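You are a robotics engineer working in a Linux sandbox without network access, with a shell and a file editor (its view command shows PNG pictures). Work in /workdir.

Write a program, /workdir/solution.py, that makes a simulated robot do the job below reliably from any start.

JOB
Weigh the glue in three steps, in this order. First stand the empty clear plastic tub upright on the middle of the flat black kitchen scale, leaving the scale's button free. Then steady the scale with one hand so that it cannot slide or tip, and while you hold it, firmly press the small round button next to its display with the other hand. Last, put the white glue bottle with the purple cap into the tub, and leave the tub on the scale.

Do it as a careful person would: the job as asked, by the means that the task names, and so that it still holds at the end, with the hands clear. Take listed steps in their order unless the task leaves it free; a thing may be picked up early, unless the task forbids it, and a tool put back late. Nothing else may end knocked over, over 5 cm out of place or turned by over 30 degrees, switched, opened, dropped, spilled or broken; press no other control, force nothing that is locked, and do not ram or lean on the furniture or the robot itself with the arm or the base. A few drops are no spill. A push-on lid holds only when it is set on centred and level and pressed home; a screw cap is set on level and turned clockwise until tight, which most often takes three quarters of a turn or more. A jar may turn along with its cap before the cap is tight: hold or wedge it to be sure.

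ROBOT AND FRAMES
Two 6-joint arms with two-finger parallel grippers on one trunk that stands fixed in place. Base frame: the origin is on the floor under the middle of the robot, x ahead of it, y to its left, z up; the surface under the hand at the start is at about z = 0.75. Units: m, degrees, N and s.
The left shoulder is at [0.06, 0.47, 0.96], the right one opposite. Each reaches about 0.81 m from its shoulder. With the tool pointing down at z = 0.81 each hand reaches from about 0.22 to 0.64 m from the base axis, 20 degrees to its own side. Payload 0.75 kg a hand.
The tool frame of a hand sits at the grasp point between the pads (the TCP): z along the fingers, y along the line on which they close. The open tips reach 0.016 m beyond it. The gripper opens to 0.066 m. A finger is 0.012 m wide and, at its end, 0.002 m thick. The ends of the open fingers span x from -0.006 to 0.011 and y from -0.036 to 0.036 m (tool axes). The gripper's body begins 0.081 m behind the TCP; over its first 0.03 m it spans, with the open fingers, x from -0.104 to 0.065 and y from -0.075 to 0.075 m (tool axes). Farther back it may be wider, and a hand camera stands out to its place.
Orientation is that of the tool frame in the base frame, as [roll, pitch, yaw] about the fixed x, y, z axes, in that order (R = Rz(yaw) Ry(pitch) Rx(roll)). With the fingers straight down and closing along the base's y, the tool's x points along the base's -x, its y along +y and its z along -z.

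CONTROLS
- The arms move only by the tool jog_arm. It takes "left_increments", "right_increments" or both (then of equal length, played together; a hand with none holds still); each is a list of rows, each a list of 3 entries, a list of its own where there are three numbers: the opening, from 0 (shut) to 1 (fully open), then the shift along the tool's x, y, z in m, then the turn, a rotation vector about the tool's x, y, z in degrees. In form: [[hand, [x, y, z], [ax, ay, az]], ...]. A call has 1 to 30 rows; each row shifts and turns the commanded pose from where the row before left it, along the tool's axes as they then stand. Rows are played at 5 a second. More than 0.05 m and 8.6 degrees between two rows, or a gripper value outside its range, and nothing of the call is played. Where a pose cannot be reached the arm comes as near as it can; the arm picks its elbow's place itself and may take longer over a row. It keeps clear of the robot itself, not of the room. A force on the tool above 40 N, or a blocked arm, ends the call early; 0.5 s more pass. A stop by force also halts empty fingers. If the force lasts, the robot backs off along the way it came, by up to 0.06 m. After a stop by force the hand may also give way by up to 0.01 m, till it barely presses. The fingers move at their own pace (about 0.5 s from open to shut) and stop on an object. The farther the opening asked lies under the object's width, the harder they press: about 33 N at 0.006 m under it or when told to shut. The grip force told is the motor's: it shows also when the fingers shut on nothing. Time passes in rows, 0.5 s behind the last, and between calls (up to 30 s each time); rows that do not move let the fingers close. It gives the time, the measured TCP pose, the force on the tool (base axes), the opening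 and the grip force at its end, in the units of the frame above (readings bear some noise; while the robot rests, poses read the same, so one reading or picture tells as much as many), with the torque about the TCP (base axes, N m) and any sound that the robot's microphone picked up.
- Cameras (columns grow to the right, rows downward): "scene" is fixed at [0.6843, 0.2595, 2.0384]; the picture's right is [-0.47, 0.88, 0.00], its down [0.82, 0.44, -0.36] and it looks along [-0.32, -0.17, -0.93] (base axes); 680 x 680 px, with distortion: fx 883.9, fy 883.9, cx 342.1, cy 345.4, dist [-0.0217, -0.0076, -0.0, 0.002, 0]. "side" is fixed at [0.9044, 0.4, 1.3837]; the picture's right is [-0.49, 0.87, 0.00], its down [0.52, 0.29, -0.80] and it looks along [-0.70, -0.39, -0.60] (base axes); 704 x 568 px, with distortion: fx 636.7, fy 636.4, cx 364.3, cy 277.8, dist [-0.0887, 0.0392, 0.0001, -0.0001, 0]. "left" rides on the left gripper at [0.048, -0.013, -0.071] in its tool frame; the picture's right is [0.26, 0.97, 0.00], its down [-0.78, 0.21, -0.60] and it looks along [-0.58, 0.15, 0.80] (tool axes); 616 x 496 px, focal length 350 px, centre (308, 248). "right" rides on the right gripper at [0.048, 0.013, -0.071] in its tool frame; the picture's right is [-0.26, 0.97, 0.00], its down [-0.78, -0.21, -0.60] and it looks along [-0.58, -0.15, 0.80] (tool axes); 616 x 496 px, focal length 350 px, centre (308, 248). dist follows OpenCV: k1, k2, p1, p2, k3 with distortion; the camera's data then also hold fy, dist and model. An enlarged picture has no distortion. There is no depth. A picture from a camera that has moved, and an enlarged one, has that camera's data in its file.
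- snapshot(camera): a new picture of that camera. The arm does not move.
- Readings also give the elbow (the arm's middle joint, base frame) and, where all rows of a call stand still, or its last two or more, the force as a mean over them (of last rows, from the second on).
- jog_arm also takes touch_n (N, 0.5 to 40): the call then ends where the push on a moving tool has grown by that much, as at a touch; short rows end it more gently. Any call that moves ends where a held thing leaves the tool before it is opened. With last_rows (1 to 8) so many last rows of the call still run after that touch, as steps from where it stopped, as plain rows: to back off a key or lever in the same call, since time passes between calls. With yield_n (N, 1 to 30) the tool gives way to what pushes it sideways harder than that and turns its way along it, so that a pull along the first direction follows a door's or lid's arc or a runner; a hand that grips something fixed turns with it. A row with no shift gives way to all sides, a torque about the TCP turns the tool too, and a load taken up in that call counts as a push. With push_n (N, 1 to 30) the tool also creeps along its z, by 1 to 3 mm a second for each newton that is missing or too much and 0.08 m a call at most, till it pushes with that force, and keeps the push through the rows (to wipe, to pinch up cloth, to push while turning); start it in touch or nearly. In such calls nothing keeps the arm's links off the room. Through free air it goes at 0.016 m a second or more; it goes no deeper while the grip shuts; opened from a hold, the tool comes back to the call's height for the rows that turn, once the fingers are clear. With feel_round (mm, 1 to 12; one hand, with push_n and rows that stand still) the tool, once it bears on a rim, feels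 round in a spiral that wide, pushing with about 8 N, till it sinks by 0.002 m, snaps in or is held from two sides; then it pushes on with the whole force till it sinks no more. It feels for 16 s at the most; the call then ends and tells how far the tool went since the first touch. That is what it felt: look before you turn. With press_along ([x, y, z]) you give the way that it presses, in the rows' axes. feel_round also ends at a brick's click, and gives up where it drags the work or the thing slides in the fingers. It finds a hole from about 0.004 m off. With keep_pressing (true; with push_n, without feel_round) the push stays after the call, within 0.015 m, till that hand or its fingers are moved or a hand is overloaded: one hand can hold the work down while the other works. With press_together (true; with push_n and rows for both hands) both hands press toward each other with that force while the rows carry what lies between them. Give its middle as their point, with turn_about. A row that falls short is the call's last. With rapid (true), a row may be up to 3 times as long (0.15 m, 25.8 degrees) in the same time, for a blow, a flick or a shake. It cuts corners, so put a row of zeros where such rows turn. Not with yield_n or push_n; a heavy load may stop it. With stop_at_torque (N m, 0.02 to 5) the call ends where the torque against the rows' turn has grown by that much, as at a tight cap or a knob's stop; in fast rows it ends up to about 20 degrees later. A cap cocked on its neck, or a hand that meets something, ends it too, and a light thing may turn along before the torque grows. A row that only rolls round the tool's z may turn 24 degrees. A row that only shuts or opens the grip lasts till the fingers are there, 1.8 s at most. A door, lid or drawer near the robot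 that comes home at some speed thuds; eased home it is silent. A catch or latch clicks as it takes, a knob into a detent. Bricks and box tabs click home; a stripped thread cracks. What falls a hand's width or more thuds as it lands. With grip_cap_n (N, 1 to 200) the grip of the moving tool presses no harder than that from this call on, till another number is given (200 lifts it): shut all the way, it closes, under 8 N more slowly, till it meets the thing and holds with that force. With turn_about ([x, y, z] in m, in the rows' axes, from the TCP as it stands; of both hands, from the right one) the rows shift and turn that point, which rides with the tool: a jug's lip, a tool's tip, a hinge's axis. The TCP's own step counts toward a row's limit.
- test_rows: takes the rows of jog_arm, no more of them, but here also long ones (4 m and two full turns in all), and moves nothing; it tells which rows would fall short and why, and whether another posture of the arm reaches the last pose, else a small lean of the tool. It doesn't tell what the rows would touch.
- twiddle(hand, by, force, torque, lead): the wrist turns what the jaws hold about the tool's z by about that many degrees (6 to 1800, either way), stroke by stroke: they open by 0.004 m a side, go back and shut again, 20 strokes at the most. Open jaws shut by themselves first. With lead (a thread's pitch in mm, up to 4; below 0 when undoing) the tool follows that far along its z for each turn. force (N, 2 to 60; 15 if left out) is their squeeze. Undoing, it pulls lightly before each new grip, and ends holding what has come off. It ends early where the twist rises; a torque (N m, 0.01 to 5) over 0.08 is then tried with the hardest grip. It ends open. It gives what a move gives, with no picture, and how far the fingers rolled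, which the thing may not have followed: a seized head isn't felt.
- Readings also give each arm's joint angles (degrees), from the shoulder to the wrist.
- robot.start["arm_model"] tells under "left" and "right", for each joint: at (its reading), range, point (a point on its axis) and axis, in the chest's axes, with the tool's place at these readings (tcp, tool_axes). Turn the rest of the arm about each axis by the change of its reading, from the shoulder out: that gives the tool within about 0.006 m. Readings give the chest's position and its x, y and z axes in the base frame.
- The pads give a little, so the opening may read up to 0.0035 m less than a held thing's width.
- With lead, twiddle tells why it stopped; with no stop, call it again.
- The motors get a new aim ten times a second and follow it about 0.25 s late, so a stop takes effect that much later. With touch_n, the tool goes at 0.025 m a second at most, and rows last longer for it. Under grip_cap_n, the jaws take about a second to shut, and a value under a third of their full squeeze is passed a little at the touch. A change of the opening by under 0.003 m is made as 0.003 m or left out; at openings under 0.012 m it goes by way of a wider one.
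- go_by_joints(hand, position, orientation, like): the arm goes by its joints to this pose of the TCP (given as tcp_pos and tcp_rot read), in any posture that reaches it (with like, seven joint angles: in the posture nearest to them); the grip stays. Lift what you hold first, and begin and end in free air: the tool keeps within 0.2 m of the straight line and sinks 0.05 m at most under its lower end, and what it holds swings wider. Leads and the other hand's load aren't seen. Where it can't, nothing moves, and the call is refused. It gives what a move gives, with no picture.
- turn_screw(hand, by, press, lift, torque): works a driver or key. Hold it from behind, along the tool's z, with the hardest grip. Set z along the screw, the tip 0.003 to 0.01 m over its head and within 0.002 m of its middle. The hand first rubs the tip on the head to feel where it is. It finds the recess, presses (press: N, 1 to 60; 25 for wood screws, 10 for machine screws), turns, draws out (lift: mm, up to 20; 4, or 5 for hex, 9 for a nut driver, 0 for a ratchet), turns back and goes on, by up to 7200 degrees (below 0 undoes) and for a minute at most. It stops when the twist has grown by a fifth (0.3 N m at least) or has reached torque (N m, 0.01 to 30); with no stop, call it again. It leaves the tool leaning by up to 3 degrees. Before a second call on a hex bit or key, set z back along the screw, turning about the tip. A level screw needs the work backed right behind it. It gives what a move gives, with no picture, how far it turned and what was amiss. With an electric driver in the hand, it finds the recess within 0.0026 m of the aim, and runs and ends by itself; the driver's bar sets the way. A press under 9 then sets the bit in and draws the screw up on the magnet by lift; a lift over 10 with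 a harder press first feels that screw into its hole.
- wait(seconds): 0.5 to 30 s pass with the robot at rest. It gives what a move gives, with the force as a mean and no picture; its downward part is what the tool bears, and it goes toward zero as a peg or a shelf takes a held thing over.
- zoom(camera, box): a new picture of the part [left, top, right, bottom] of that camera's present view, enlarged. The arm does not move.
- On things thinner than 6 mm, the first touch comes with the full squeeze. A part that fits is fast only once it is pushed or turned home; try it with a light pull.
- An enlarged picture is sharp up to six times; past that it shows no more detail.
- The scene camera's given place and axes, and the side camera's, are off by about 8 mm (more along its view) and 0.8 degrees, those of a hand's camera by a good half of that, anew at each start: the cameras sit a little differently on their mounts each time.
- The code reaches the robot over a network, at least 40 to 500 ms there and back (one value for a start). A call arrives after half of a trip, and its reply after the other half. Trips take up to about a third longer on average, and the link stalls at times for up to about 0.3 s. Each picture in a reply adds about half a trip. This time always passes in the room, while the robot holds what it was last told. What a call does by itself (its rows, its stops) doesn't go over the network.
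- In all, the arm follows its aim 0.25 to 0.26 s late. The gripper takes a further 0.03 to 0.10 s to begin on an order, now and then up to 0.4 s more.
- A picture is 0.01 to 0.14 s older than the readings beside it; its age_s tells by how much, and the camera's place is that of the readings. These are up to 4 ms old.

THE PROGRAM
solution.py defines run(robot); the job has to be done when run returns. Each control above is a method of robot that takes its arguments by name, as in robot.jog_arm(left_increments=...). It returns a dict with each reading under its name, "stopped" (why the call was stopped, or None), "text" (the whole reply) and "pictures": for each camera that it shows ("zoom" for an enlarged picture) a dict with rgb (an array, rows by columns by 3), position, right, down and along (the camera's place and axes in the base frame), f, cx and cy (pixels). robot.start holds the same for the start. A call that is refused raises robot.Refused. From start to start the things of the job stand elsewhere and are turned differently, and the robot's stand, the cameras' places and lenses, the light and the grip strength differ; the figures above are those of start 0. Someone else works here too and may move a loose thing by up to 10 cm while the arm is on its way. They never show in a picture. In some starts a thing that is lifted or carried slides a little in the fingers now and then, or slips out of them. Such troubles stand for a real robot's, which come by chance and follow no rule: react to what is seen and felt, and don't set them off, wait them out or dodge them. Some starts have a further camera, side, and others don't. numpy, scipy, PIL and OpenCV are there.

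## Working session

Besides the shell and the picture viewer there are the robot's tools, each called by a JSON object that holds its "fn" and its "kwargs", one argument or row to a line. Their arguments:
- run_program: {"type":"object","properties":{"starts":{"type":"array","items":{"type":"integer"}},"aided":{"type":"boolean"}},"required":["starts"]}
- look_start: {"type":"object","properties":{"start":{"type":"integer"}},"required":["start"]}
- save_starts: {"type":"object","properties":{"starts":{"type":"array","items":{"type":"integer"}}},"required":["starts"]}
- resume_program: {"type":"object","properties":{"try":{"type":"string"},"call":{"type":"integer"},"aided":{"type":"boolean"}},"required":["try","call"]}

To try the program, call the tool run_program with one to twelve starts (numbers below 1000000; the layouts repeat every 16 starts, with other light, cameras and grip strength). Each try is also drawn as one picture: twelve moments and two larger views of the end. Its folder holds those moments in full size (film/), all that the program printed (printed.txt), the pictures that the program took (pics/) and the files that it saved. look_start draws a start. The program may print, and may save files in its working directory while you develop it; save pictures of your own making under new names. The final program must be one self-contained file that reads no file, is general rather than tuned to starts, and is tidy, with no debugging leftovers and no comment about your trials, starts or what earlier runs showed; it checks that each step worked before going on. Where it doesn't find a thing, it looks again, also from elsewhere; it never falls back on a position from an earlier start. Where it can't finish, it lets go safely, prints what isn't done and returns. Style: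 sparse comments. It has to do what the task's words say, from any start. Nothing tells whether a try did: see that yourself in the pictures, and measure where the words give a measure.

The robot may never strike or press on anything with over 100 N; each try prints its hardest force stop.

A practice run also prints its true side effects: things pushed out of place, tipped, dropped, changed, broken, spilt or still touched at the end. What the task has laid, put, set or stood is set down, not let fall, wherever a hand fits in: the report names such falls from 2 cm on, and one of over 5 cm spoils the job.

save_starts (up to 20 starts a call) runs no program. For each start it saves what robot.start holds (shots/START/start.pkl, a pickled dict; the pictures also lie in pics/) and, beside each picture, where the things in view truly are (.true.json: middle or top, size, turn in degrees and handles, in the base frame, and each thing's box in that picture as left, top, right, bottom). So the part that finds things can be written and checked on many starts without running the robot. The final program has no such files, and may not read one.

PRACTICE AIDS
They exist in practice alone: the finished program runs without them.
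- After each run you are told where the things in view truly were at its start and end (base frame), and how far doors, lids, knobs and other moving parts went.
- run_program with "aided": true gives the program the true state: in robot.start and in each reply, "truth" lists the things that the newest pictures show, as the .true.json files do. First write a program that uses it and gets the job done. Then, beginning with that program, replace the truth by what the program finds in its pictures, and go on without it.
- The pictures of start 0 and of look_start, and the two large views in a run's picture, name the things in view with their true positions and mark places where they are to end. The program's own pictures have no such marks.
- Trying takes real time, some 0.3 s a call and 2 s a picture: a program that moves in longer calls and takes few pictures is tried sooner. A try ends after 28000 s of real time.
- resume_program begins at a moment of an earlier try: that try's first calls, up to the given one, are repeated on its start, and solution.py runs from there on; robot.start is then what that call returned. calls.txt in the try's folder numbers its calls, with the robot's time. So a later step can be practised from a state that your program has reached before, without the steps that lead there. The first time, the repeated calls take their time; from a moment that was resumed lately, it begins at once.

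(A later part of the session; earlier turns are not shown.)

```bash
cd /workdir && wc -l src/*.py && cat build.sh && cat devlog.py
```

```text
   79 src/a_base.py
  193 src/b_view.py
  134 src/c_things.py
   56 src/d_camera.py
  156 src/e_arm.py
  138 src/f_rig.py
  123 src/g_plan.py
  116 src/h_bench.py
  292 src/i_job.py
 1287 total
#!/bin/bash
# build.sh exp.py  -> solution.py = src + devlog + exp
cd /workdir; cat src/[a-z]_*.py devlog.py "$@" > solution.py; python -m py_compile solution.py && echo built


# ---- development only
import pickle as _pickle, os as _os
_LOG = open('trace.txt', 'w'); _REC = open('replies.pkl', 'wb'); _VIEWS = open('views.pkl', 'wb')
_NAMES = {'scale': 'kitchen scale', 'tub': 'scrap tub', 'glue bottle': 'glue bottle'}
def note(*a):
    print(*[np.round(x, 4 if abs(x).max() < 3 else 1).tolist() if isinstance(x, np.ndarray) else round(float(x), 4) if isinstance(x, (float, np.floating)) else x for x in a], file=_LOG, flush=True)
def _strip(r):
    r = dict(r); r['pictures'] = {k: {a: b for a, b in p.items() if a != 'rgb'} for k, p in r.get('pictures', {}).items()}
    return r
class Spy:
    def __init__(s, robot):
        s._r = robot; s.start = robot.start; s.Refused = robot.Refused; s.n = 0; s.truth = robot.start.get('truth'); s.pics = 0; s.last = robot.start
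        _pickle.dump(('start', {}, _strip(robot.start)), _REC)
    def __getattr__(s, name):
        f = getattr(s._r, name)
        def call(**kw):
            s.n += 1
            r = f(**kw)
            s.last = r
            _pickle.dump((name, kw, _strip(r)), _REC); _REC.flush()
            if r.get('truth'): s.truth = r['truth']
            opts = ' '.join(f"{k[0]}{len(v)}" if k.endswith('increments') else f"{k}={v}" for k, v in kw.items() if k not in ('press_along', 'keep_pressing'))
            if name in ('snapshot', 'zoom'):
                s.pics += 1; s.camera = kw['camera']
                note(f'  #{s.n} pic{s.pics}', opts)
            else:
                hs = [h for h in SIDE if h + '_increments' in kw or kw.get('hand') == h] or list(SIDE)
                note(f'  #{s.n}', '' if name == 'jog_arm' else name, opts, 't', r.get('clock'), *[f"{r.get(h+'_tcp_pos')} F{r.get(h+'_contact_force')} o{r.get(h+'_opening')}" for h in hs], 'STOP ' + str(r['stopped'])[8:120] if r.get('stopped') else '')
                extra = [l for l in r['text'].split('\n') if not l.startswith(('clock', 'left_', 'right_', 'chest', 'left joints', 'right joints', 'stopped in', 'stops so')) and l.strip()]
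                if extra: note('      |', ' / '.join(extra)[:300])
            return r
        return call
def true_thing(spy, name):
    for t in spy.truth or []:
        if t['name'] == name: return t
def true_pose(spy, name):
    t = true_thing(spy, name)
    return t and standing(*t['centre'][:2], t['foot_top_z'][0], t['yaw'])
def report(job, thing, s, view, guess, freedom):
    camera = job.rig.robot.camera
    t = true_thing(job.rig.robot, _NAMES[thing.name]); m = s.pose.at(thing.middle)
    err = f"err {np.round((m - t['centre']) * 1000).astype(int).tolist()} yaw {wrap(s.pose.yaw - t['yaw'], 180):.0f} truetilt {t['tilt']}" if t else ''
    note(f"    see {camera} {thing.name} {np.round(m, 3).tolist()} yaw {s.pose.yaw:.0f} lean {s.pose.lean:.1f} found {s.found:.2f} seen {s.seen:.2f} {err}")
    _pickle.dump(dict(n=job.rig.robot.n, pic=job.rig.robot.pics, camera=camera, thing=thing.name, guess=(guess.p, guess.R), got=(s.pose.p, s.pose.R, s.found, s.seen), freedom=freedom, truth=job.rig.robot.truth,
        view=dict(pose=(view.pose.p, view.pose.R), f=view.f, centre=view.centre, dist=view.dist, pivot=view.pivot, play=view.play, clear=cv2.imencode('.png', view.clear.astype(np.uint8))[1])), _VIEWS); _VIEWS.flush()
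    if s.seen:
        im = np.clip(255 * (view.rgb / 255.) ** 0.7, 0, 255).astype(np.uint8)[..., ::-1].copy()
        im[view.clear == 0] = im[view.clear == 0] * np.array([1, .6, .6])
        for q in trace(view, s.pose, thing.edges(view, s.pose))[0]:
            if abs(q).max() < 5000: cv2.circle(im, tuple(int(round(a * 16)) for a in q), 16, (0, 255, 0), -1, cv2.LINE_AA, 4)
        cv2.imwrite(f'fit_{job.rig.robot.n:03d}_{camera}_{thing.name[-3:]}.jpg', im, [cv2.IMWRITE_JPEG_QUALITY, 80])
```

```bash
cd /workdir && cat src/a_base.py src/b_view.py src/c_things.py
```

```text
"""Weigh the glue: tub onto the scale, hold the scale and press its button, glue bottle into the tub."""
import copy
import functools
import itertools

import cv2
import numpy as np
from scipy import fft
from scipy.optimize import least_squares
from scipy.spatial.transform import Rotation

UP = np.array([0.0, 0.0, 1.0])
TABLE = 0.75
SIDE = {"left": 1, "right": -1}


class Trouble(Exception):
    """Something went wrong that looking again and starting the step afresh may mend."""


def unit(v):
    v = np.asarray(v, float)
    return v / np.maximum(np.linalg.norm(v, axis=-1, keepdims=True), 1e-12)


def wrap(angle, period=360.0):
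    return (angle + period / 2) % period - period / 2


def heading(degrees):
    return np.array([np.cos(np.radians(degrees)), np.sin(np.radians(degrees)), 0.0])


def azimuth(v):
    return np.degrees(np.arctan2(v[1], v[0]))


def turn(rotvec):
    return Rotation.from_rotvec(rotvec, degrees=True).as_matrix()


def rotvec(matrix):
    return Rotation.from_matrix(matrix).as_rotvec(degrees=True)


class Pose:
    def __init__(self, p=(0.0, 0.0, 0.0), R=None):
        self.p = np.array(p, float)
        self.R = np.eye(3) if R is None else np.array(R, float)

    def __matmul__(self, other):
        return Pose(self.at(other.p), self.R @ other.R)

    def at(self, points):
        return np.asarray(points, float) @ self.R.T + self.p

    def inv(self):
        return Pose(-self.R.T @ self.p, self.R.T)

    def moved(self, shift):
        return Pose(self.p + shift, self.R)

    def turned(self, rv, about):
        Q = turn(rv)
        return Pose(about + Q @ (self.p - about), Q @ self.R)

    @property
    def yaw(self):
        return azimuth(self.R[:, 0])

    @property
    def lean(self):
        return np.degrees(np.arccos(np.clip(self.R[2, 2], -1, 1)))


def standing(x, y, z, yaw):
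    return Pose([x, y, z], turn(UP * yaw))


# ---------------------------------------------------------------- pictures

def sample(image, uv):
    flat = np.asarray(uv, np.float32).reshape(-1, 2)
    padded = np.pad(flat, ((0, -len(flat) % 512), (0, 0))).reshape(-1, 512, 2)
    values = cv2.remap(image, padded, None, cv2.INTER_LINEAR, borderMode=cv2.BORDER_REPLICATE)
    return values.reshape(-1, *image.shape[2:])[:len(flat)].reshape(*uv.shape[:-1], *image.shape[2:])


class View:
    def __init__(self, picture):
        self.rgb = picture["rgb"]
        axes = np.array([picture["right"], picture["down"], picture["along"]], float).T
        self.pose = Pose(picture["position"], Rotation.from_matrix(axes).as_matrix())
        self.f = np.array([picture["f"], picture.get("fy") or picture["f"]])
        self.centre = np.array([picture["cx"], picture["cy"]]) - 0.5
        self.dist = picture.get("dist")
        self.pivot, self.play = self.pose.p, 0.01
        self.smooth = cv2.GaussianBlur(self.rgb.astype(np.float32), (0, 0), 0.8)
        self.clear = np.pad(np.ones(np.array(self.rgb.shape[:2]) - 4, np.float32), 2)

    def project(self, points):
        c = (np.asarray(points, float) - self.pose.p) @ self.pose.R
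        x, y = (np.clip(c[..., k] / np.maximum(c[..., 2], 1e-3), -40, 40) for k in (0, 1))
        if self.dist is not None:
            k1, k2, p1, p2, k3 = self.dist
            r2 = np.minimum(x * x + y * y, 1.0)
            gain = 1 + r2 * (k1 + r2 * (k2 + r2 * k3))
            x, y = (x * gain + 2 * p1 * x * y + p2 * (r2 + 2 * x * x),
                    y * gain + p1 * (r2 + 2 * y * y) + 2 * p2 * x * y)
        return np.stack([x, y], -1) * self.f + self.centre

    def on_plane(self, uv, z):
        n = (np.asarray(uv, float) - self.centre) / self.f
        if self.dist is not None:
            n = cv2.undistortPoints(n.reshape(1, 1, 2), np.eye(3), np.array(self.dist, float)).ravel()
        ray = self.pose.R @ np.r_[n, 1.0]
        return self.pose.p + ray * (z - self.pose.p[2]) / min(ray[2], -1e-3)

    def sees(self, uv):
        return sample(self.clear, uv) > 0.99

    def hide(self, points, margin):
        if ((points - self.pose.p) @ self.pose.R[:, 2]).max() < 0.01:
            return
        mask = np.zeros(self.clear.shape, np.uint8)
        hull = cv2.convexHull(np.round(self.project(points)).astype(np.int32))
        cv2.fillConvexPoly(mask, hull, 1)
        cv2.polylines(mask, [hull], True, 1, 2 * margin + 1)
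        self.clear = self.clear * (mask == 0)


# An edge is a row: point (3), tangent (3), colour weights (3). The weights give the contrast of
# the tangent's left side against its right, seen in the picture; all zero means any contrast.
LIGHT, BLUE, GREY, PURPLE, ANY = (0.33, 0.33, 0.33), (-0.3, 0, 1.0), (-1.3, 0, 1.3), (0, -1.0, 1.0), (0, 0, 0)


def line(a, b, count, colour):
    a, b = np.array(a, float), np.array(b, float)
    t = (np.arange(count)[:, None] + 0.5) / count
    return np.hstack([a + t * (b - a), np.tile(np.r_[unit(b - a), colour], (count, 1))])


def loop(corners, spacing, colour, eye=None):
    """Edges round a closed polygon, evenly spaced (as seen from the eye, if given)."""
    sides = np.roll(corners, -1, axis=0) - corners
    lengths = np.linalg.norm(sides if eye is None else np.cross(sides, unit(corners - eye)), axis=1)
    way = np.r_[0, np.cumsum(lengths)]
    stops = np.arange(spacing / 2, way[-1], spacing)
    k = np.searchsorted(way, stops) - 1
    points = corners[k] + sides[k] * ((stops - way[k]) / lengths[k])[:, None]
    return np.hstack([points, unit(sides[k]), np.tile(colour, (len(k), 1))])


def rounded(length, width, radius, z, centre=(0, 0), steps=8):
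    points = []
    for quarter, (sx, sy) in enumerate([(1, 1), (-1, 1), (-1, -1), (1, -1)]):
        middle = np.array([centre[0] + sx * (length / 2 - radius), centre[1] + sy * (width / 2 - radius), z])
        points += [middle + radius * heading(a) for a in 90 * (quarter + np.linspace(0, 1, steps))]
    return np.array(points)


def oval(length, width, z, power=2.0):
    c = np.array([heading(a)[:2] for a in range(0, 360, 10)])
    return np.c_[np.sign(c) * abs(c) ** (2 / power) * [length / 2, width / 2], np.full(len(c), z)]


def silhouette(view, pose, solid, spacing, colour, behind=()):
    """Edges along a convex solid's outline, less those that lie over the solids in `behind`."""
    def hull(points):
        uv = view.project(pose.at(points)).astype(np.float32)
        order = cv2.convexHull(uv, clockwise=True, returnPoints=False).ravel()
        return order, uv[order]

    edges = loop(solid[hull(solid)[0]], spacing, colour, pose.inv().at(view.pose.p))
    for other in behind:
        shape = hull(other)[1]
        outward = unit(np.roll(shape, -1, axis=0) - shape)[:, ::-1] * [-1, 1]
        offsets = view.project(pose.at(edges[:, :3]))[:, None] - shape
        edges = edges[(offsets * outward).sum(2).max(1) > 0]
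    return edges


def trace(view, pose, edges):
    uv = view.project(pose.at(edges[:, :3]))
    tangent = unit(view.project(pose.at(edges[:, :3] + 1e-4 * edges[:, 3:6])) - uv)
    return uv, tangent[:, ::-1] * [1, -1]


def probe(view, uv, normal, colour, reach):
    """Offset along the normal, and strength, of the likeliest image edge near each point."""
    steps = np.arange(-np.ceil(reach) - 2, np.ceil(reach) + 2.1, 0.5)
    spots = uv[:, None] + steps[None, :, None] * normal[:, None]
    along = normal[:, None, ::-1] * [1, -1]
    profile = sum(sample(view.smooth, spots + k * along) for k in (-2, 0, 2)) / 3
    change = (profile[:, 6:] - profile[:, :-6]) / (profile.mean(1, keepdims=True) + 6)
    contrast = np.where(colour.any(1)[:, None], np.einsum("nsc,nc->ns", change, colour),
                        np.linalg.norm(change, axis=2) * 0.6)
    contrast = np.maximum(contrast, 0) * view.sees(spots)[:, 3:-3]
    left, middle, right = contrast[:, :-2], contrast[:, 1:-1], contrast[:, 2:]
    steps = steps[4:-4]
    merit = (middle >= left) * (middle > right) * middle / (middle + 0.25) * np.exp(-0.5 * (steps / reach) ** 2)
    pick = np.arange(len(uv)), merit.argmax(1)
    bend = np.minimum(left + right - 2 * middle, -1e-6)[pick]
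    offset = steps[pick[1]] + np.clip(0.25 * (left - right)[pick] / bend, -0.5, 0.5)
    return offset, middle[pick] * (merit[pick] > 0)


def align(view, model, place, spread, reaches):
    """Fit the pose place(x) to the picture's edges; x has a normal prior with this spread.

    Returns x, the share of the visible edges that were found, and the share that was visible."""
    spread = np.array(spread, float)
    x = np.zeros(len(spread))
    for reach in (*reaches, 0):
        pose = place(x * spread)
        edges = model(view, pose)
        uv, normal = trace(view, pose, edges)
        seen = view.sees(uv)
        if seen.sum() < 12:
            return x * spread, 0.0, 0.0
        edges, uv, normal = edges[seen], uv[seen], normal[seen]
        offset, strength = probe(view, uv, normal, edges[:, 6:], reach or 2 * reaches[-1])
        trust = np.clip((strength - 0.04) / 0.1, 0, 1)
        if not reach:
            return x * spread, float(np.mean(trust * np.exp(-(offset / reaches[-1]) ** 2))), float(seen.mean())
        moved = [view.project(place((x + step) * spread).at(edges[:, :3])) for step in 1e-3 * np.eye(len(x))]
        slope = np.einsum("knc,nc->nk", np.array(moved) - uv, normal) / 1e-3
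        step = np.zeros(len(x))
        for width in (1.0, 0.6, 0.35, 0.35):
            weight = trust / (1 + ((offset - slope @ step) / (width * reach)) ** 2) ** 2 / (0.6 * reach) ** 2
            weighted = slope.T * weight
            step = np.linalg.solve(weighted @ slope + np.eye(len(x)), weighted @ offset - x)
        x = x + step


def overhead_matches(view, z, edges, period, middle, span, count):
    """Best places (x, y, yaw) for flat edges in the picture, rectified onto the plane at height z."""
    cell = 0.002
    xs, ys = (middle[k] + np.arange(-span[k] - 0.15, span[k] + 0.15, cell) for k in (0, 1))
    uv = view.project(np.dstack([*np.meshgrid(xs, ys), np.full((len(ys), len(xs)), z)]))
    flat = np.log(cv2.GaussianBlur(sample(view.smooth, uv), (0, 0), 0.8) + 6)
    seen = cv2.erode(view.sees(uv).astype(np.uint8), np.ones((5, 5)))
    size = [fft.next_fast_len(n) for n in seen.shape]
    layers = []
    for colour in np.unique(edges[:, 6:], axis=0):
        gy, gx = np.gradient(flat @ colour.astype(np.float32))
        slope = np.dstack([gx, gy]) * (seen / np.sqrt(gx * gx + gy * gy + 0.05 ** 2))[..., None]
        slope = cv2.GaussianBlur(slope.astype(np.float32), (0, 0), 1.0)
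        layers.append((fft.fft2(slope[..., 0] + 1j * slope[..., 1], size), edges[(edges[:, 6:] == colour).all(1)]))
    best, best_yaw = np.full(seen.shape, -np.inf), np.zeros(seen.shape)
    for yaw in np.arange(0, period, 4.0):
        spin, total = np.exp(1j * np.radians(yaw)), 0
        for spectrum, part in layers:
            at = (part[:, 0] + 1j * part[:, 1]) * spin / cell
            stencil = np.zeros(size, np.complex64)
            np.add.at(stencil, (np.round(at.imag).astype(int), np.round(at.real).astype(int)),
                      1j * spin * (part[:, 3] + 1j * part[:, 4]))
            total = total + spectrum * np.conj(fft.fft2(stencil))
        score = fft.ifft2(total).real[:len(ys), :len(xs)]
        best_yaw[score > best] = yaw
        best = np.maximum(best, score)
    best[abs(ys - middle[1]) > span[1]] = -np.inf
    best[:, abs(xs - middle[0]) > span[0]] = -np.inf
    found = []
    for _ in range(count):
        row, column = np.unravel_index(best.argmax(), best.shape)
        if best[row, column] > 0:
            found.append(standing(xs[column], ys[row], 0, best_yaw[row, column]))
        best[max(row - 6, 0):row + 7, max(column - 6, 0):column + 7] = -np.inf
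    return found


# ---------------------------------------------------------------- the things (origin: middle of the foot)

SCALE_TOP = 0.018
PAN = np.array([0.0, 0.018, SCALE_TOP])
BUTTON = np.array([0.055, -0.086, SCALE_TOP + 0.003])
HOLD = np.array([-0.064, -0.085, SCALE_TOP])
DISPLAY = rounded(0.060, 0.0243, 0.0001, SCALE_TOP, (0, -0.0868), 2)
SCALE_RIM = rounded(0.169, 0.22, 0.018, SCALE_TOP)
SCALE_MARKS = np.vstack([
    loop(DISPLAY, 0.002, LIGHT),
    line(BUTTON + [0.0038, 0.0045, 0], BUTTON + [-0.0038, 0.0045, 0], 4, LIGHT),
    line(BUTTON + [-0.001, 0.002, 0], BUTTON + [-0.001, -0.0045, 0], 3, LIGHT),
    line(BUTTON + [0.001, -0.0045, 0], BUTTON + [0.001, 0.002, 0], 3, LIGHT)])
SCALE_EDGES = loop(SCALE_RIM, 0.006, GREY)

TUB_HEIGHT, TUB_FLOOR = 0.07, 0.003
TUB_RIM = rounded(0.19, 0.13, 0.0262, 0.069)
TUB_LIP = np.vstack([TUB_RIM, TUB_RIM - [0, 0, 0.0013]])
TUB_WALL = np.vstack([rounded(0.1824, 0.1224, 0.0224, 0.0677), rounded(0.172, 0.112, 0.0222, 0.004),
                      rounded(0.160, 0.100, 0.016, 0.0)])

BOTTLE_BODY = np.vstack([oval(0.060, 0.036, 0.0, 2.6), oval(0.066, 0.042, 0.0055, 2.6), oval(0.066, 0.042, 0.0945, 2.6),
                         oval(0.060, 0.040, 0.102, 2.6), oval(0.020, 0.020, 0.133)])
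COLLAR = np.vstack([oval(0.0292, 0.0292, 0.133), oval(0.0292, 0.0292, 0.148)])
NOZZLE = np.vstack([oval(0.017, 0.017, 0.148), oval(0.0065, 0.0065, 0.175)])
CAP = np.array([0.0, 0.0, 0.146])


def scale_edges(view, pose):
    eye = pose.inv().at(view.pose.p)
    far = np.einsum("nc,nc->n", np.cross(SCALE_EDGES[:, 3:6], UP), eye - SCALE_EDGES[:, :3]) < 0
    return np.vstack([SCALE_MARKS, SCALE_EDGES[far]])


def tub_edges(view, pose):
    return np.vstack([silhouette(view, pose, TUB_LIP, 0.005, BLUE, [TUB_WALL]),
                      silhouette(view, pose, TUB_WALL, 0.005, BLUE, [TUB_LIP])])


def bottle_edges(view, pose):
    return np.vstack([silhouette(view, pose, BOTTLE_BODY, 0.003, ANY, [COLLAR, NOZZLE]),
                      silhouette(view, pose, COLLAR, 0.002, PURPLE, [NOZZLE]),
                      silhouette(view, pose, NOZZLE, 0.002, PURPLE, [COLLAR])])


def cap_spots(view):
    r, g, b = np.moveaxis(np.log(view.smooth + 6), 2, 0)
    mask = ((b - g > 0.28) & (b - r > -0.12) & (r - g > 0.1) & (view.clear > 0)).astype(np.uint8)
    _, _, stats, centres = cv2.connectedComponentsWithStats(cv2.morphologyEx(mask, cv2.MORPH_OPEN, np.ones((3, 3))))
    return sorted(zip(stats[1:, cv2.CC_STAT_AREA], centres[1:]), key=lambda spot: -spot[0])


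def scale_guesses(view, near, span):
    edges = np.vstack([SCALE_MARKS, SCALE_EDGES])
    return [g.moved(UP * near[2]) for g in overhead_matches(view, near[2] + SCALE_TOP, edges, 360, near, span, 3)]


def tub_guesses(view, near, span):
    edges = loop(TUB_RIM, 0.004, BLUE)
    return [g.moved(UP * near[2]) for g in overhead_matches(view, near[2] + TUB_HEIGHT, edges, 180, near, span, 4)]


def bottle_guesses(view, near, span):
    """Upright, leaning and lying poses that put the cap on a purple spot."""
    attitudes = [turn(UP * yaw) for yaw in range(0, 180, 30)]
    attitudes += [turn(UP * yaw) @ turn([lean, 0, 0]) for lean in (90, 55) for yaw in range(0, 360, 15)]
    guesses = []
    for (area, uv), axes in itertools.product(cap_spots(view)[:4], attitudes):
        cap = view.on_plane(uv, near[2] - ((BOTTLE.points - CAP) @ axes[2]).min())
        size = np.sqrt(area) * np.linalg.norm(cap - view.pose.p) / view.f[0]
        guess = Pose(cap - axes @ CAP, axes)
        if 0.015 < size < 0.05 and (abs(guess.at(BOTTLE.middle) - near)[:2] < span).all():
            guesses.append(guess)
    return guesses


class Thing:
    def __init__(self, name, edges, guesses, solids, radius):
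        self.name, self.edges, self.guesses, self.solids, self.radius = name, edges, guesses, solids, radius
        self.points = np.vstack(solids)
        self.middle = UP * self.points[:, 2].max() / 2

    def blocks(self, pose):
        return [Block(solid.min(0), solid.max(0), pose, self.radius) for solid in self.solids]

    def bounds(self, pose, margin):
        points = pose.at(self.points)
        return points + np.sign(points - pose.at(self.middle)) * margin

    def foot(self, pose):
        points = pose.at(self.points)
        lowest = points[:, 2].min()
        return np.r_[points[points[:, 2] < lowest + 0.003].mean(0)[:2], lowest]

    def fit(self, view, guess, slack=0.012, tip=0.01, rise=0.008, spin=12.0):
        """Refine a guess that may be off by `slack` sideways, `rise` in height, `tip` in lean and `spin` in yaw."""
        middle, tip = guess.at(self.middle), tip if guess.lean < 20 else 8.0

        def place(x):
            return guess.turned(x[3:6], middle).moved(x[:3]).turned([x[6], x[7], 0], view.pivot)

        pixels = view.f[0] / np.linalg.norm(middle - view.pose.p)
        reaches = np.clip(pixels * np.geomspace(slack, 0.0006, 8), 1.5, 40)
        x, found, seen = align(view, self.edges, place, [slack, slack, rise, tip, tip, spin, view.play, view.play], reaches)
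        return Sighting(place(x), found, seen)

    def match(self, view, guess, **freedom):
        """Like fit, but it starts again round about when the outline has caught on other edges."""
        best = self.fit(view, guess, **freedom)
        for angle in range(0, 360, 45):
            if best.found < 0.88:
                best = best_of([best, self.fit(view, guess.moved(0.012 * heading(angle)), 0.006, **freedom)])
        return best

    def search(self, view, near, span, **freedom):
        return best_of(self.fit(view, guess, **freedom) for guess in self.guesses(view, near, np.ones(2) * span))


class Sighting:
    def __init__(self, pose, found, seen):
        self.pose, self.found, self.seen = pose, found, seen
        self.merit = found * min(seen / 0.4, 1.0) ** 0.4


def best_of(sightings):
    return max(sightings, key=lambda sighting: sighting.merit, default=Sighting(Pose(), 0.0, 0.0))


SCALE = Thing("scale", scale_edges, scale_guesses, [np.vstack([SCALE_RIM, SCALE_RIM * [1, 1, 0]])], 0.018)
TUB = Thing("tub", tub_edges, tub_guesses, [np.vstack([TUB_LIP, TUB_WALL])], 0.026)
BOTTLE = Thing("glue bottle", bottle_edges, bottle_guesses, [BOTTLE_BODY, np.vstack([COLLAR, NOZZLE])], 0.014)
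THINGS = [SCALE, TUB, BOTTLE]
```

```bash
cd /workdir && cat src/d_camera.py src/e_arm.py src/f_rig.py
```

```text
# ---------------------------------------------------------------- hand cameras

FULL = 0.066
TIP = np.array([0.0034, 0.0, 0.016])


def nominal_mount(hand):
    s = SIDE[hand]
    axes = np.array([[0.256 * s, 0.9667, 0], [-0.7757, 0.2057 * s, -0.5967], [-0.5768, 0.1528 * s, 0.8025]])
    return Pose([0.048, -0.0127 * s, -0.0703], Rotation.from_matrix(axes.T).as_matrix())


def finger_edges(opening):
    near, far = np.array([0.0085, 0.0004, 0.0162]), np.array([-0.0016, -0.0003, 0.0162])
    edges = np.vstack([line(near, near + 0.035 * np.array([0.202, 0.434, -1]), 24, ANY),
                       line(far, far + 0.05 * np.array([-0.351, 0.096, -1]), 24, ANY),
                       line([near[0], far[1], far[2]], far, 8, ANY)])
    edges[:, 1] += opening / 2
    return np.vstack([edges, edges * [1, -1, 1, 1, -1, 1, 1, 1, 1]])


def hide_fingers(view, tool, opening):
    blade = [[0.0085, 0, 0.0165], [-0.0016, 0, 0.0165], [0.020, 0.005, -0.04], [0.020, 0.026, -0.04],
             [-0.0215, 0.005, -0.04], [-0.0215, 0.026, -0.04]]
    root = [[x, y, z] for x in (-0.02, 0.022) for y in (0.003, 0.04) for z in (-0.034, -0.05)]
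    for part in (blade, root):
        for s in (1, -1):
            view.hide(tool.at((np.array(part) + [0, opening / 2, 0]) * [1, s, 1]), 4)


def calibrate_mount(hand, shots):
    """The camera's true place on the gripper, from the open fingers' outline in (picture, opening) pairs."""
    nominal = nominal_mount(hand)
    across = np.arange(-0.01, 0.0101, 0.0005)
    shifts = np.stack(np.meshgrid(across, across, np.arange(-0.022, 0.0221, 0.002)), -1).reshape(-1, 3) @ nominal.R.T
    views, score = [], 0
    for picture, opening in shots:
        view, edges = View(picture), finger_edges(opening)[::2]
        view.pose = nominal
        gy, gx = np.gradient(np.log(view.smooth + 6), axis=(0, 1))
        xx, yy, xy = (cv2.GaussianBlur(g.sum(2), (0, 0), 1.2) for g in (gx * gx, gy * gy, gx * gy))
        grain = np.dstack([xx - yy, 2 * xy]) / (xx + yy + 0.03 ** 2)[..., None]
        nx, ny = trace(view, Pose(), edges)[1].T
        uv = view.project(edges[None, :, :3] - shifts[:, None])
        score = score + (sample(grain, uv) * np.c_[nx * nx - ny * ny, 2 * nx * ny]).sum(2).mean(1)
        views.append((view, finger_edges(opening)))
    start = Pose(-shifts[score.argmax()])

    def place(x):
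        return start.turned(x[3:], nominal.p).moved(x[:3])

    fits = [align(view, lambda *_: edges, place, [0.003] * 3 + [0.4] * 3, (5, 3, 2, 1.5, 1.5)) for view, edges in views]
    weights = np.array([found for _, found, _ in fits]) ** 4 + 1e-9
    return place(np.average([x for x, _, _ in fits], 0, weights)).inv() @ nominal


# ---------------------------------------------------------------- arm geometry

SHOULDER = {hand: np.array([0.06, 0.47 * s, 0.96]) for hand, s in SIDE.items()}
UPPER_ARM, FOREARM, WRIST = 0.306, 0.300, 0.200
DEAD_BAND = np.array([0.2, 1.1, 0.35])
DOWN = np.diag([-1.0, 1.0, -1.0])


def hand_axes(facing, forward=0.0, leftward=0.0):
    """Tool axes with the camera facing this azimuth and the fingers leaning forward and to its left."""
    return turn(UP * facing) @ turn([leftward, -forward, 0]) @ DOWN


def hand_angles(R):
    top = -R[:, 2]
    swing = unit(np.cross(UP, top)) * np.degrees(np.arccos(np.clip(top[2], -1, 1)))
    facing = azimuth((turn(swing).T @ R @ DOWN)[:, 0])
    lean = turn(-UP * facing) @ swing
    return np.array([facing, -lean[1], lean[0]])


def posture(hand, tool):
    """Elbow, wrist and strain of the arm at this tool pose; a strain over 1 is out of reach."""
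    wrist = tool.at([0, 0, -WRIST])
    span = wrist - SHOULDER[hand]
    length, out = np.linalg.norm(span), unit(span)
    across = unit(np.cross(UP, out))
    along = min((UPPER_ARM ** 2 - FOREARM ** 2 + length ** 2) / (2 * length), UPPER_ARM)
    elbow = SHOULDER[hand] + along * out + np.sqrt(UPPER_ARM ** 2 - along ** 2) * np.cross(out, across)
    fore, fingers = unit(wrist - elbow), tool.R[:, 2]
    hinge = unit(np.cross(fore, fingers))
    bend = np.degrees(np.arccos(np.clip(fore @ fingers, -1, 1)))
    roll = np.degrees(np.arccos(np.clip(hinge @ across, -1, 1)))
    spin = np.degrees(np.arccos(np.clip(hinge @ tool.R[:, 1], -1, 1)))
    strain = max((length - 0.49) / 0.102, (0.26 - length) / 0.08, (bend - 95) / 24, (40 - bend) / 24,
                 (roll - 60) / 70, (spin - 90) / 72, 0)
    return elbow, wrist, strain


def main_joints(hand, tool):
    """The arm's azimuth, the upper arm's elevation and the elbow's angle."""
    elbow, wrist, _ = posture(hand, tool)
    swing = azimuth(wrist - SHOULDER[hand])
    upper, fore = (azimuth([v @ heading(swing), v[2]]) for v in (elbow - SHOULDER[hand], wrist - elbow))
    return np.array([swing, upper, fore - upper])


def bent(hand, tool, angles):
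    """The tool pose with the arm's six joints turned on by these angles."""
    elbow, wrist, _ = posture(hand, tool)
    shoulder, fore, fingers = SHOULDER[hand], unit(wrist - elbow), tool.R[:, 2]
    hinge = unit(np.cross(wrist - shoulder, UP))
    axes = np.array([UP, hinge, hinge, fore, unit(np.cross(fingers, fore)), fingers]) * np.reshape(angles, (6, 1))
    for axis, point in zip(axes[::-1], (wrist, wrist, wrist, elbow, shoulder, shoulder)):
        tool = tool.turned(axis, point)
    return tool


def joint_offsets(looks, yaw):
    """The scale's pose and each arm's true less its read joint angles, from (hand, reading, scale in tool) looks.

    The offsets are taken to be a few degrees, and to shift a hand in a usual posture by a few millimetres only."""
    def unpack(x):
        return standing(x[0], x[1], TABLE, yaw + x[2]), dict(zip(SIDE, x[3:].reshape(2, 6)))

    def residuals(x):
        scale, offsets = unpack(x)
        parts = [x[2:3] / 0.6, x[3:] / 2.5]
        for hand, angles in offsets.items():
            usual = Pose(SHOULDER[hand] + [0.38, 0, -0.08], hand_axes(0, 10))
            parts.append((bent(hand, usual, angles).p - usual.p) / 0.0025)
        for hand, reading, seen in looks:
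            pose = bent(hand, reading, offsets[hand]) @ seen
            parts += [(pose.p - scale.p) / 0.002, rotvec(pose.R @ scale.R.T) / 0.8]
        return np.concatenate(parts)

    result = least_squares(residuals, np.r_[0.4, np.zeros(14)], x_scale="jac")
    note('joint offsets', result.cost, result.x)  # DEV
    if result.cost > 40:
        raise Trouble("the hands' views of the scale do not agree")
    return unpack(result.x)


def glide(hand, a, b, step, swing, pivot=(0, 0, 0)):
    """Poses from a to b; the tool point `pivot` goes straight and the wrist never spins through its limit."""
    def angles(tool):
        values, arm = hand_angles(tool.R), azimuth(tool.at([0, 0, -WRIST]) - SHOULDER[hand])
        return np.r_[arm + wrap(values[0] - arm), values[1:]]

    first, last, start, end = angles(a), angles(b), a.at(pivot), b.at(pivot)
    angle = np.linalg.norm(last - first)
    way = np.linalg.norm(end - start) + np.radians(angle) * np.linalg.norm(pivot)
    count = int(np.ceil(max(way / step, angle / swing, 1)))
    poses = []
    for t in np.arange(1, count + 1) / count:
        R = hand_axes(*(first + t * (last - first)))
        poses.append(Pose(start + t * (end - start) - R @ pivot, R))
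    return poses


class Block:
    """A box whose upright edges may be rounded."""

    def __init__(self, low, high, pose=Pose(), radius=0.0):
        self.pose, self.half, self.radius = pose @ Pose(np.add(low, high) / 2), abs(np.subtract(high, low)) / 2, radius

    def gaps(self, points):
        def combined(a, b):
            return np.hypot(np.maximum(a, 0), np.maximum(b, 0)) + np.minimum(np.maximum(a, b), 0)

        beyond = abs((points - self.pose.p) @ self.pose.R) - self.half
        return combined(combined(beyond[..., 0] + self.radius, beyond[..., 1] + self.radius) - self.radius, beyond[..., 2])

    def skin(self, spacing):
        ticks = [np.linspace(-h, h, int(np.ceil(2 * h / spacing)) + 1) for h in self.half]
        grid = np.stack(np.meshgrid(*ticks), -1).reshape(-1, 3)
        return self.pose.at(grid[(abs(grid) > self.half - 1e-9).any(1)])

    def placed(self, pose):
        return Block(-self.half, self.half, pose @ self.pose, self.radius)


def gap(points, blocks):
    return min((block.gaps(points).min() for block in blocks), default=1.0)


GRIPPER = [Block([-0.030, -0.075, -0.112], [0.034, 0.075, -0.081]),
           Block([-0.110, -0.026, -0.145], [-0.050, 0.026, -0.088]),
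           Block([-0.060, -0.015, -0.135], [-0.020, 0.015, -0.100]),
           Block([0.034, -0.022, -0.095], [0.066, 0.022, -0.066]),
           Block([-0.032, -0.034, -0.225], [0.032, 0.034, -0.112])]
GRIPPER_SKIN = np.vstack([block.skin(0.016) for block in GRIPPER])
PLATFORM = Block([-0.3, -0.62, 0.76], [0.19, 0.62, 0.835])


def finger_blocks(opening):
    slices = [(0.016, -0.002, -0.008, 0.012, 0.008), (-0.002, -0.02, -0.014, 0.016, 0.016),
              (-0.02, -0.04, -0.021, 0.021, 0.025), (-0.04, -0.081, -0.027, 0.027, 0.036)]
    return [Block([back, s * opening / 2, low], [front, s * (opening / 2 + thick), high])
            for high, low, back, front, thick in slices for s in (1, -1)]


@functools.cache
def hand_skin(opening):
    return np.vstack([GRIPPER_SKIN] + [block.skin(0.016) for block in finger_blocks(opening)[2:]])


def hand_blocks(hand, tool, opening):
    elbow, wrist, _ = posture(hand, tool)
    blocks = [block.placed(tool) for block in GRIPPER + finger_blocks(opening)]
    for a, b in ((SHOULDER[hand] - 0.13 * UP, SHOULDER[hand]), (SHOULDER[hand], elbow), (elbow, wrist)):
        axes = Rotation.align_vectors([b - a], [UP])[0].as_matrix()
        blocks.append(Block([-0.04, -0.04, -0.03], [0.04, 0.04, np.linalg.norm(b - a) + 0.03], Pose(a, axes)))
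    return blocks


# ---------------------------------------------------------------- the robot

class Arm:
    """One arm. Its poses are the readings, corrected by its joints' offsets."""

    def __init__(self, rig, hand):
        self.rig, self.hand, self.grip, self.held = rig, hand, 1.0, Pose()
        self.mount, self.offsets, self.lead = nominal_mount(hand), np.zeros(6), np.zeros(3)
        self.rest = Pose([0.30, 0.60 * SIDE[hand], 1.08], hand_axes(20 * SIDE[hand]))

    def read(self, name):
        return self.rig.readings[f"{self.hand}_{name}"]

    @property
    def reading(self):
        return Pose(self.read("tcp_pos"), Rotation.from_euler("xyz", self.read("tcp_rot"), degrees=True).as_matrix())

    @property
    def pose(self):
        return bent(self.hand, self.reading, self.offsets)

    @property
    def opening(self):
        return max(self.read("opening"), 0.0)

    @property
    def holds(self):
        return self.grip == 0 and self.opening > 0.001

    def blocks(self):
        return hand_blocks(self.hand, self.pose, self.opening)

    def command(self, pose, lead):
        return bent(self.hand, pose, np.r_[lead, 0, 0, 0] - self.offsets)

    def play(self, poses, **options):
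        """Run through these poses. Friction holds each joint back, so the commands lead in the way that it is to turn."""
        joints = [main_joints(self.hand, pose) for pose in (self.pose, *poses)]
        lead, last, rows = self.lead, self.command(self.pose, self.lead), []
        for pose, change in zip(poses, wrap(np.diff(joints, axis=0))):
            lead = np.clip(lead + 8 * change, -DEAD_BAND, DEAD_BAND)
            aim = self.command(pose, lead)
            shift, spin = aim.p - last.p, rotvec(last.R.T @ aim.R)
            count = int(max(np.linalg.norm(shift) / 0.049, np.linalg.norm(spin) / 8.5)) + 1
            for k in range(count):
                axes = last.R @ turn(spin * k / count)
                rows.append([self.grip, (axes.T @ shift / count).tolist(), (spin / count).tolist()])
            last = aim
        for first in range(0, len(rows), 30):
            self.rig.readings = self.rig.call("jog_arm", **{f"{self.hand}_increments": rows[first:first + 30]}, **options)
            if self.rig.readings["stopped"]:
                self.lead = np.zeros(3)
                raise Trouble(f"the {self.hand} arm was {self.rig.readings['stopped']}")
        self.lead = np.clip(lead + wrap(joints[-1] - main_joints(self.hand, self.pose)), -DEAD_BAND, DEAD_BAND)
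        note('        miss', self.pose.p - poses[-1].p, 'lead', self.lead)  # DEV

    def route(self, goals, step, pivot=(0, 0, 0)):
        return [pose for a, b in zip([self.pose, *goals], goals)
                for pose in glide(self.hand, a, b, step, min(300 * step, 7.5), pivot)]

    def go(self, *goals, step=0.04, within=0.03, limit=0.045, pivot=(0, 0, 0)):
        """Move through the goals, then make up for the joints' lag till the last is nearly met."""
        for _ in range(4):
            self.play(self.route(goals, step, pivot))
            miss = np.linalg.norm(goals[-1].p - self.pose.p)
            if miss > limit:
                raise Trouble(f"the {self.hand} arm did not get through")
            if miss < within:
                break
            goals, step = goals[-1:], min(step, 0.015)

    def push(self, way, force, rows, **options):
        self.play([self.pose.moved(0.002 * way)] * rows, push_n=force, press_along=(self.reading.R.T @ way).tolist(), **options)

    def land(self):
        """Sink gently till the hand or its load bears on something."""
        for _ in range(12):
            before = self.pose.p[2]
            self.push(-UP, 3, 8)
            if before - self.pose.p[2] < 0.006:
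                break

    def set_grip(self, grip):
        if grip != self.grip:
            self.grip = grip
            self.play([self.pose] * 2)


class Rig:
    def __init__(self, robot):
        self.robot, self.readings = robot, robot.start
        self.arms = {hand: Arm(self, hand) for hand in SIDE}
        self.fixed = {name: Pose() for name in ("scene", "side") if name in robot.start["pictures"]}
        self.frames = {name: View(picture) for name, picture in robot.start["pictures"].items()}

    def call(self, control, **arguments):
        try:
            return getattr(self.robot, control)(**arguments)
        except self.robot.Refused as refusal:
            raise Trouble(f"{control} was refused: {refusal}") from refusal

    def other(self, arm):
        return next(a for a in self.arms.values() if a is not arm)

    def box_round(self, camera, points):
        """The part of a camera's picture that holds these points, or None if that is most of it."""
        frame = self.frames[camera]
        if camera in self.arms:
            frame.pose = self.arms[camera].pose @ self.arms[camera].mount
        else:
            points = self.fixed[camera].inv().at(points)
        size, uv = np.array(frame.clear.shape[::-1]), frame.project(points)
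        low, high = np.clip(uv.min(0), 0, size), np.clip(uv.max(0), 0, size)
        half = np.maximum((high - low) / 2, size.min() / 10)
        middle = np.clip((low + high) / 2, half, size - half)
        if (2 * half / size).max() < 0.8:
            return [int(v) for v in (*(middle - half), *(middle + half))]
        return None

    def picture(self, camera, box=None):
        if box:
            return self.call("zoom", camera=camera, box=box)["pictures"]["zoom"]
        return self.call("snapshot", camera=camera)["pictures"][camera]

    def view(self, camera, points=None):
        """A new picture in the common frame, enlarged round the points, with the arms masked out."""
        view, arm = View(self.picture(camera, points is not None and self.box_round(camera, points))), self.arms.get(camera)
        if arm:
            tool = bent(camera, view.pose @ nominal_mount(camera).inv(), arm.offsets)
            view.pose, view.pivot, view.play = tool @ arm.mount, tool.p, 0.8
            hide_fingers(view, tool, arm.opening)
        else:
            view.pose = self.fixed[camera] @ view.pose
        for block in (b for a in self.arms.values() if a is not arm for b in a.blocks()):
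            view.hide(block.skin(1.0), 3)
        return view
```

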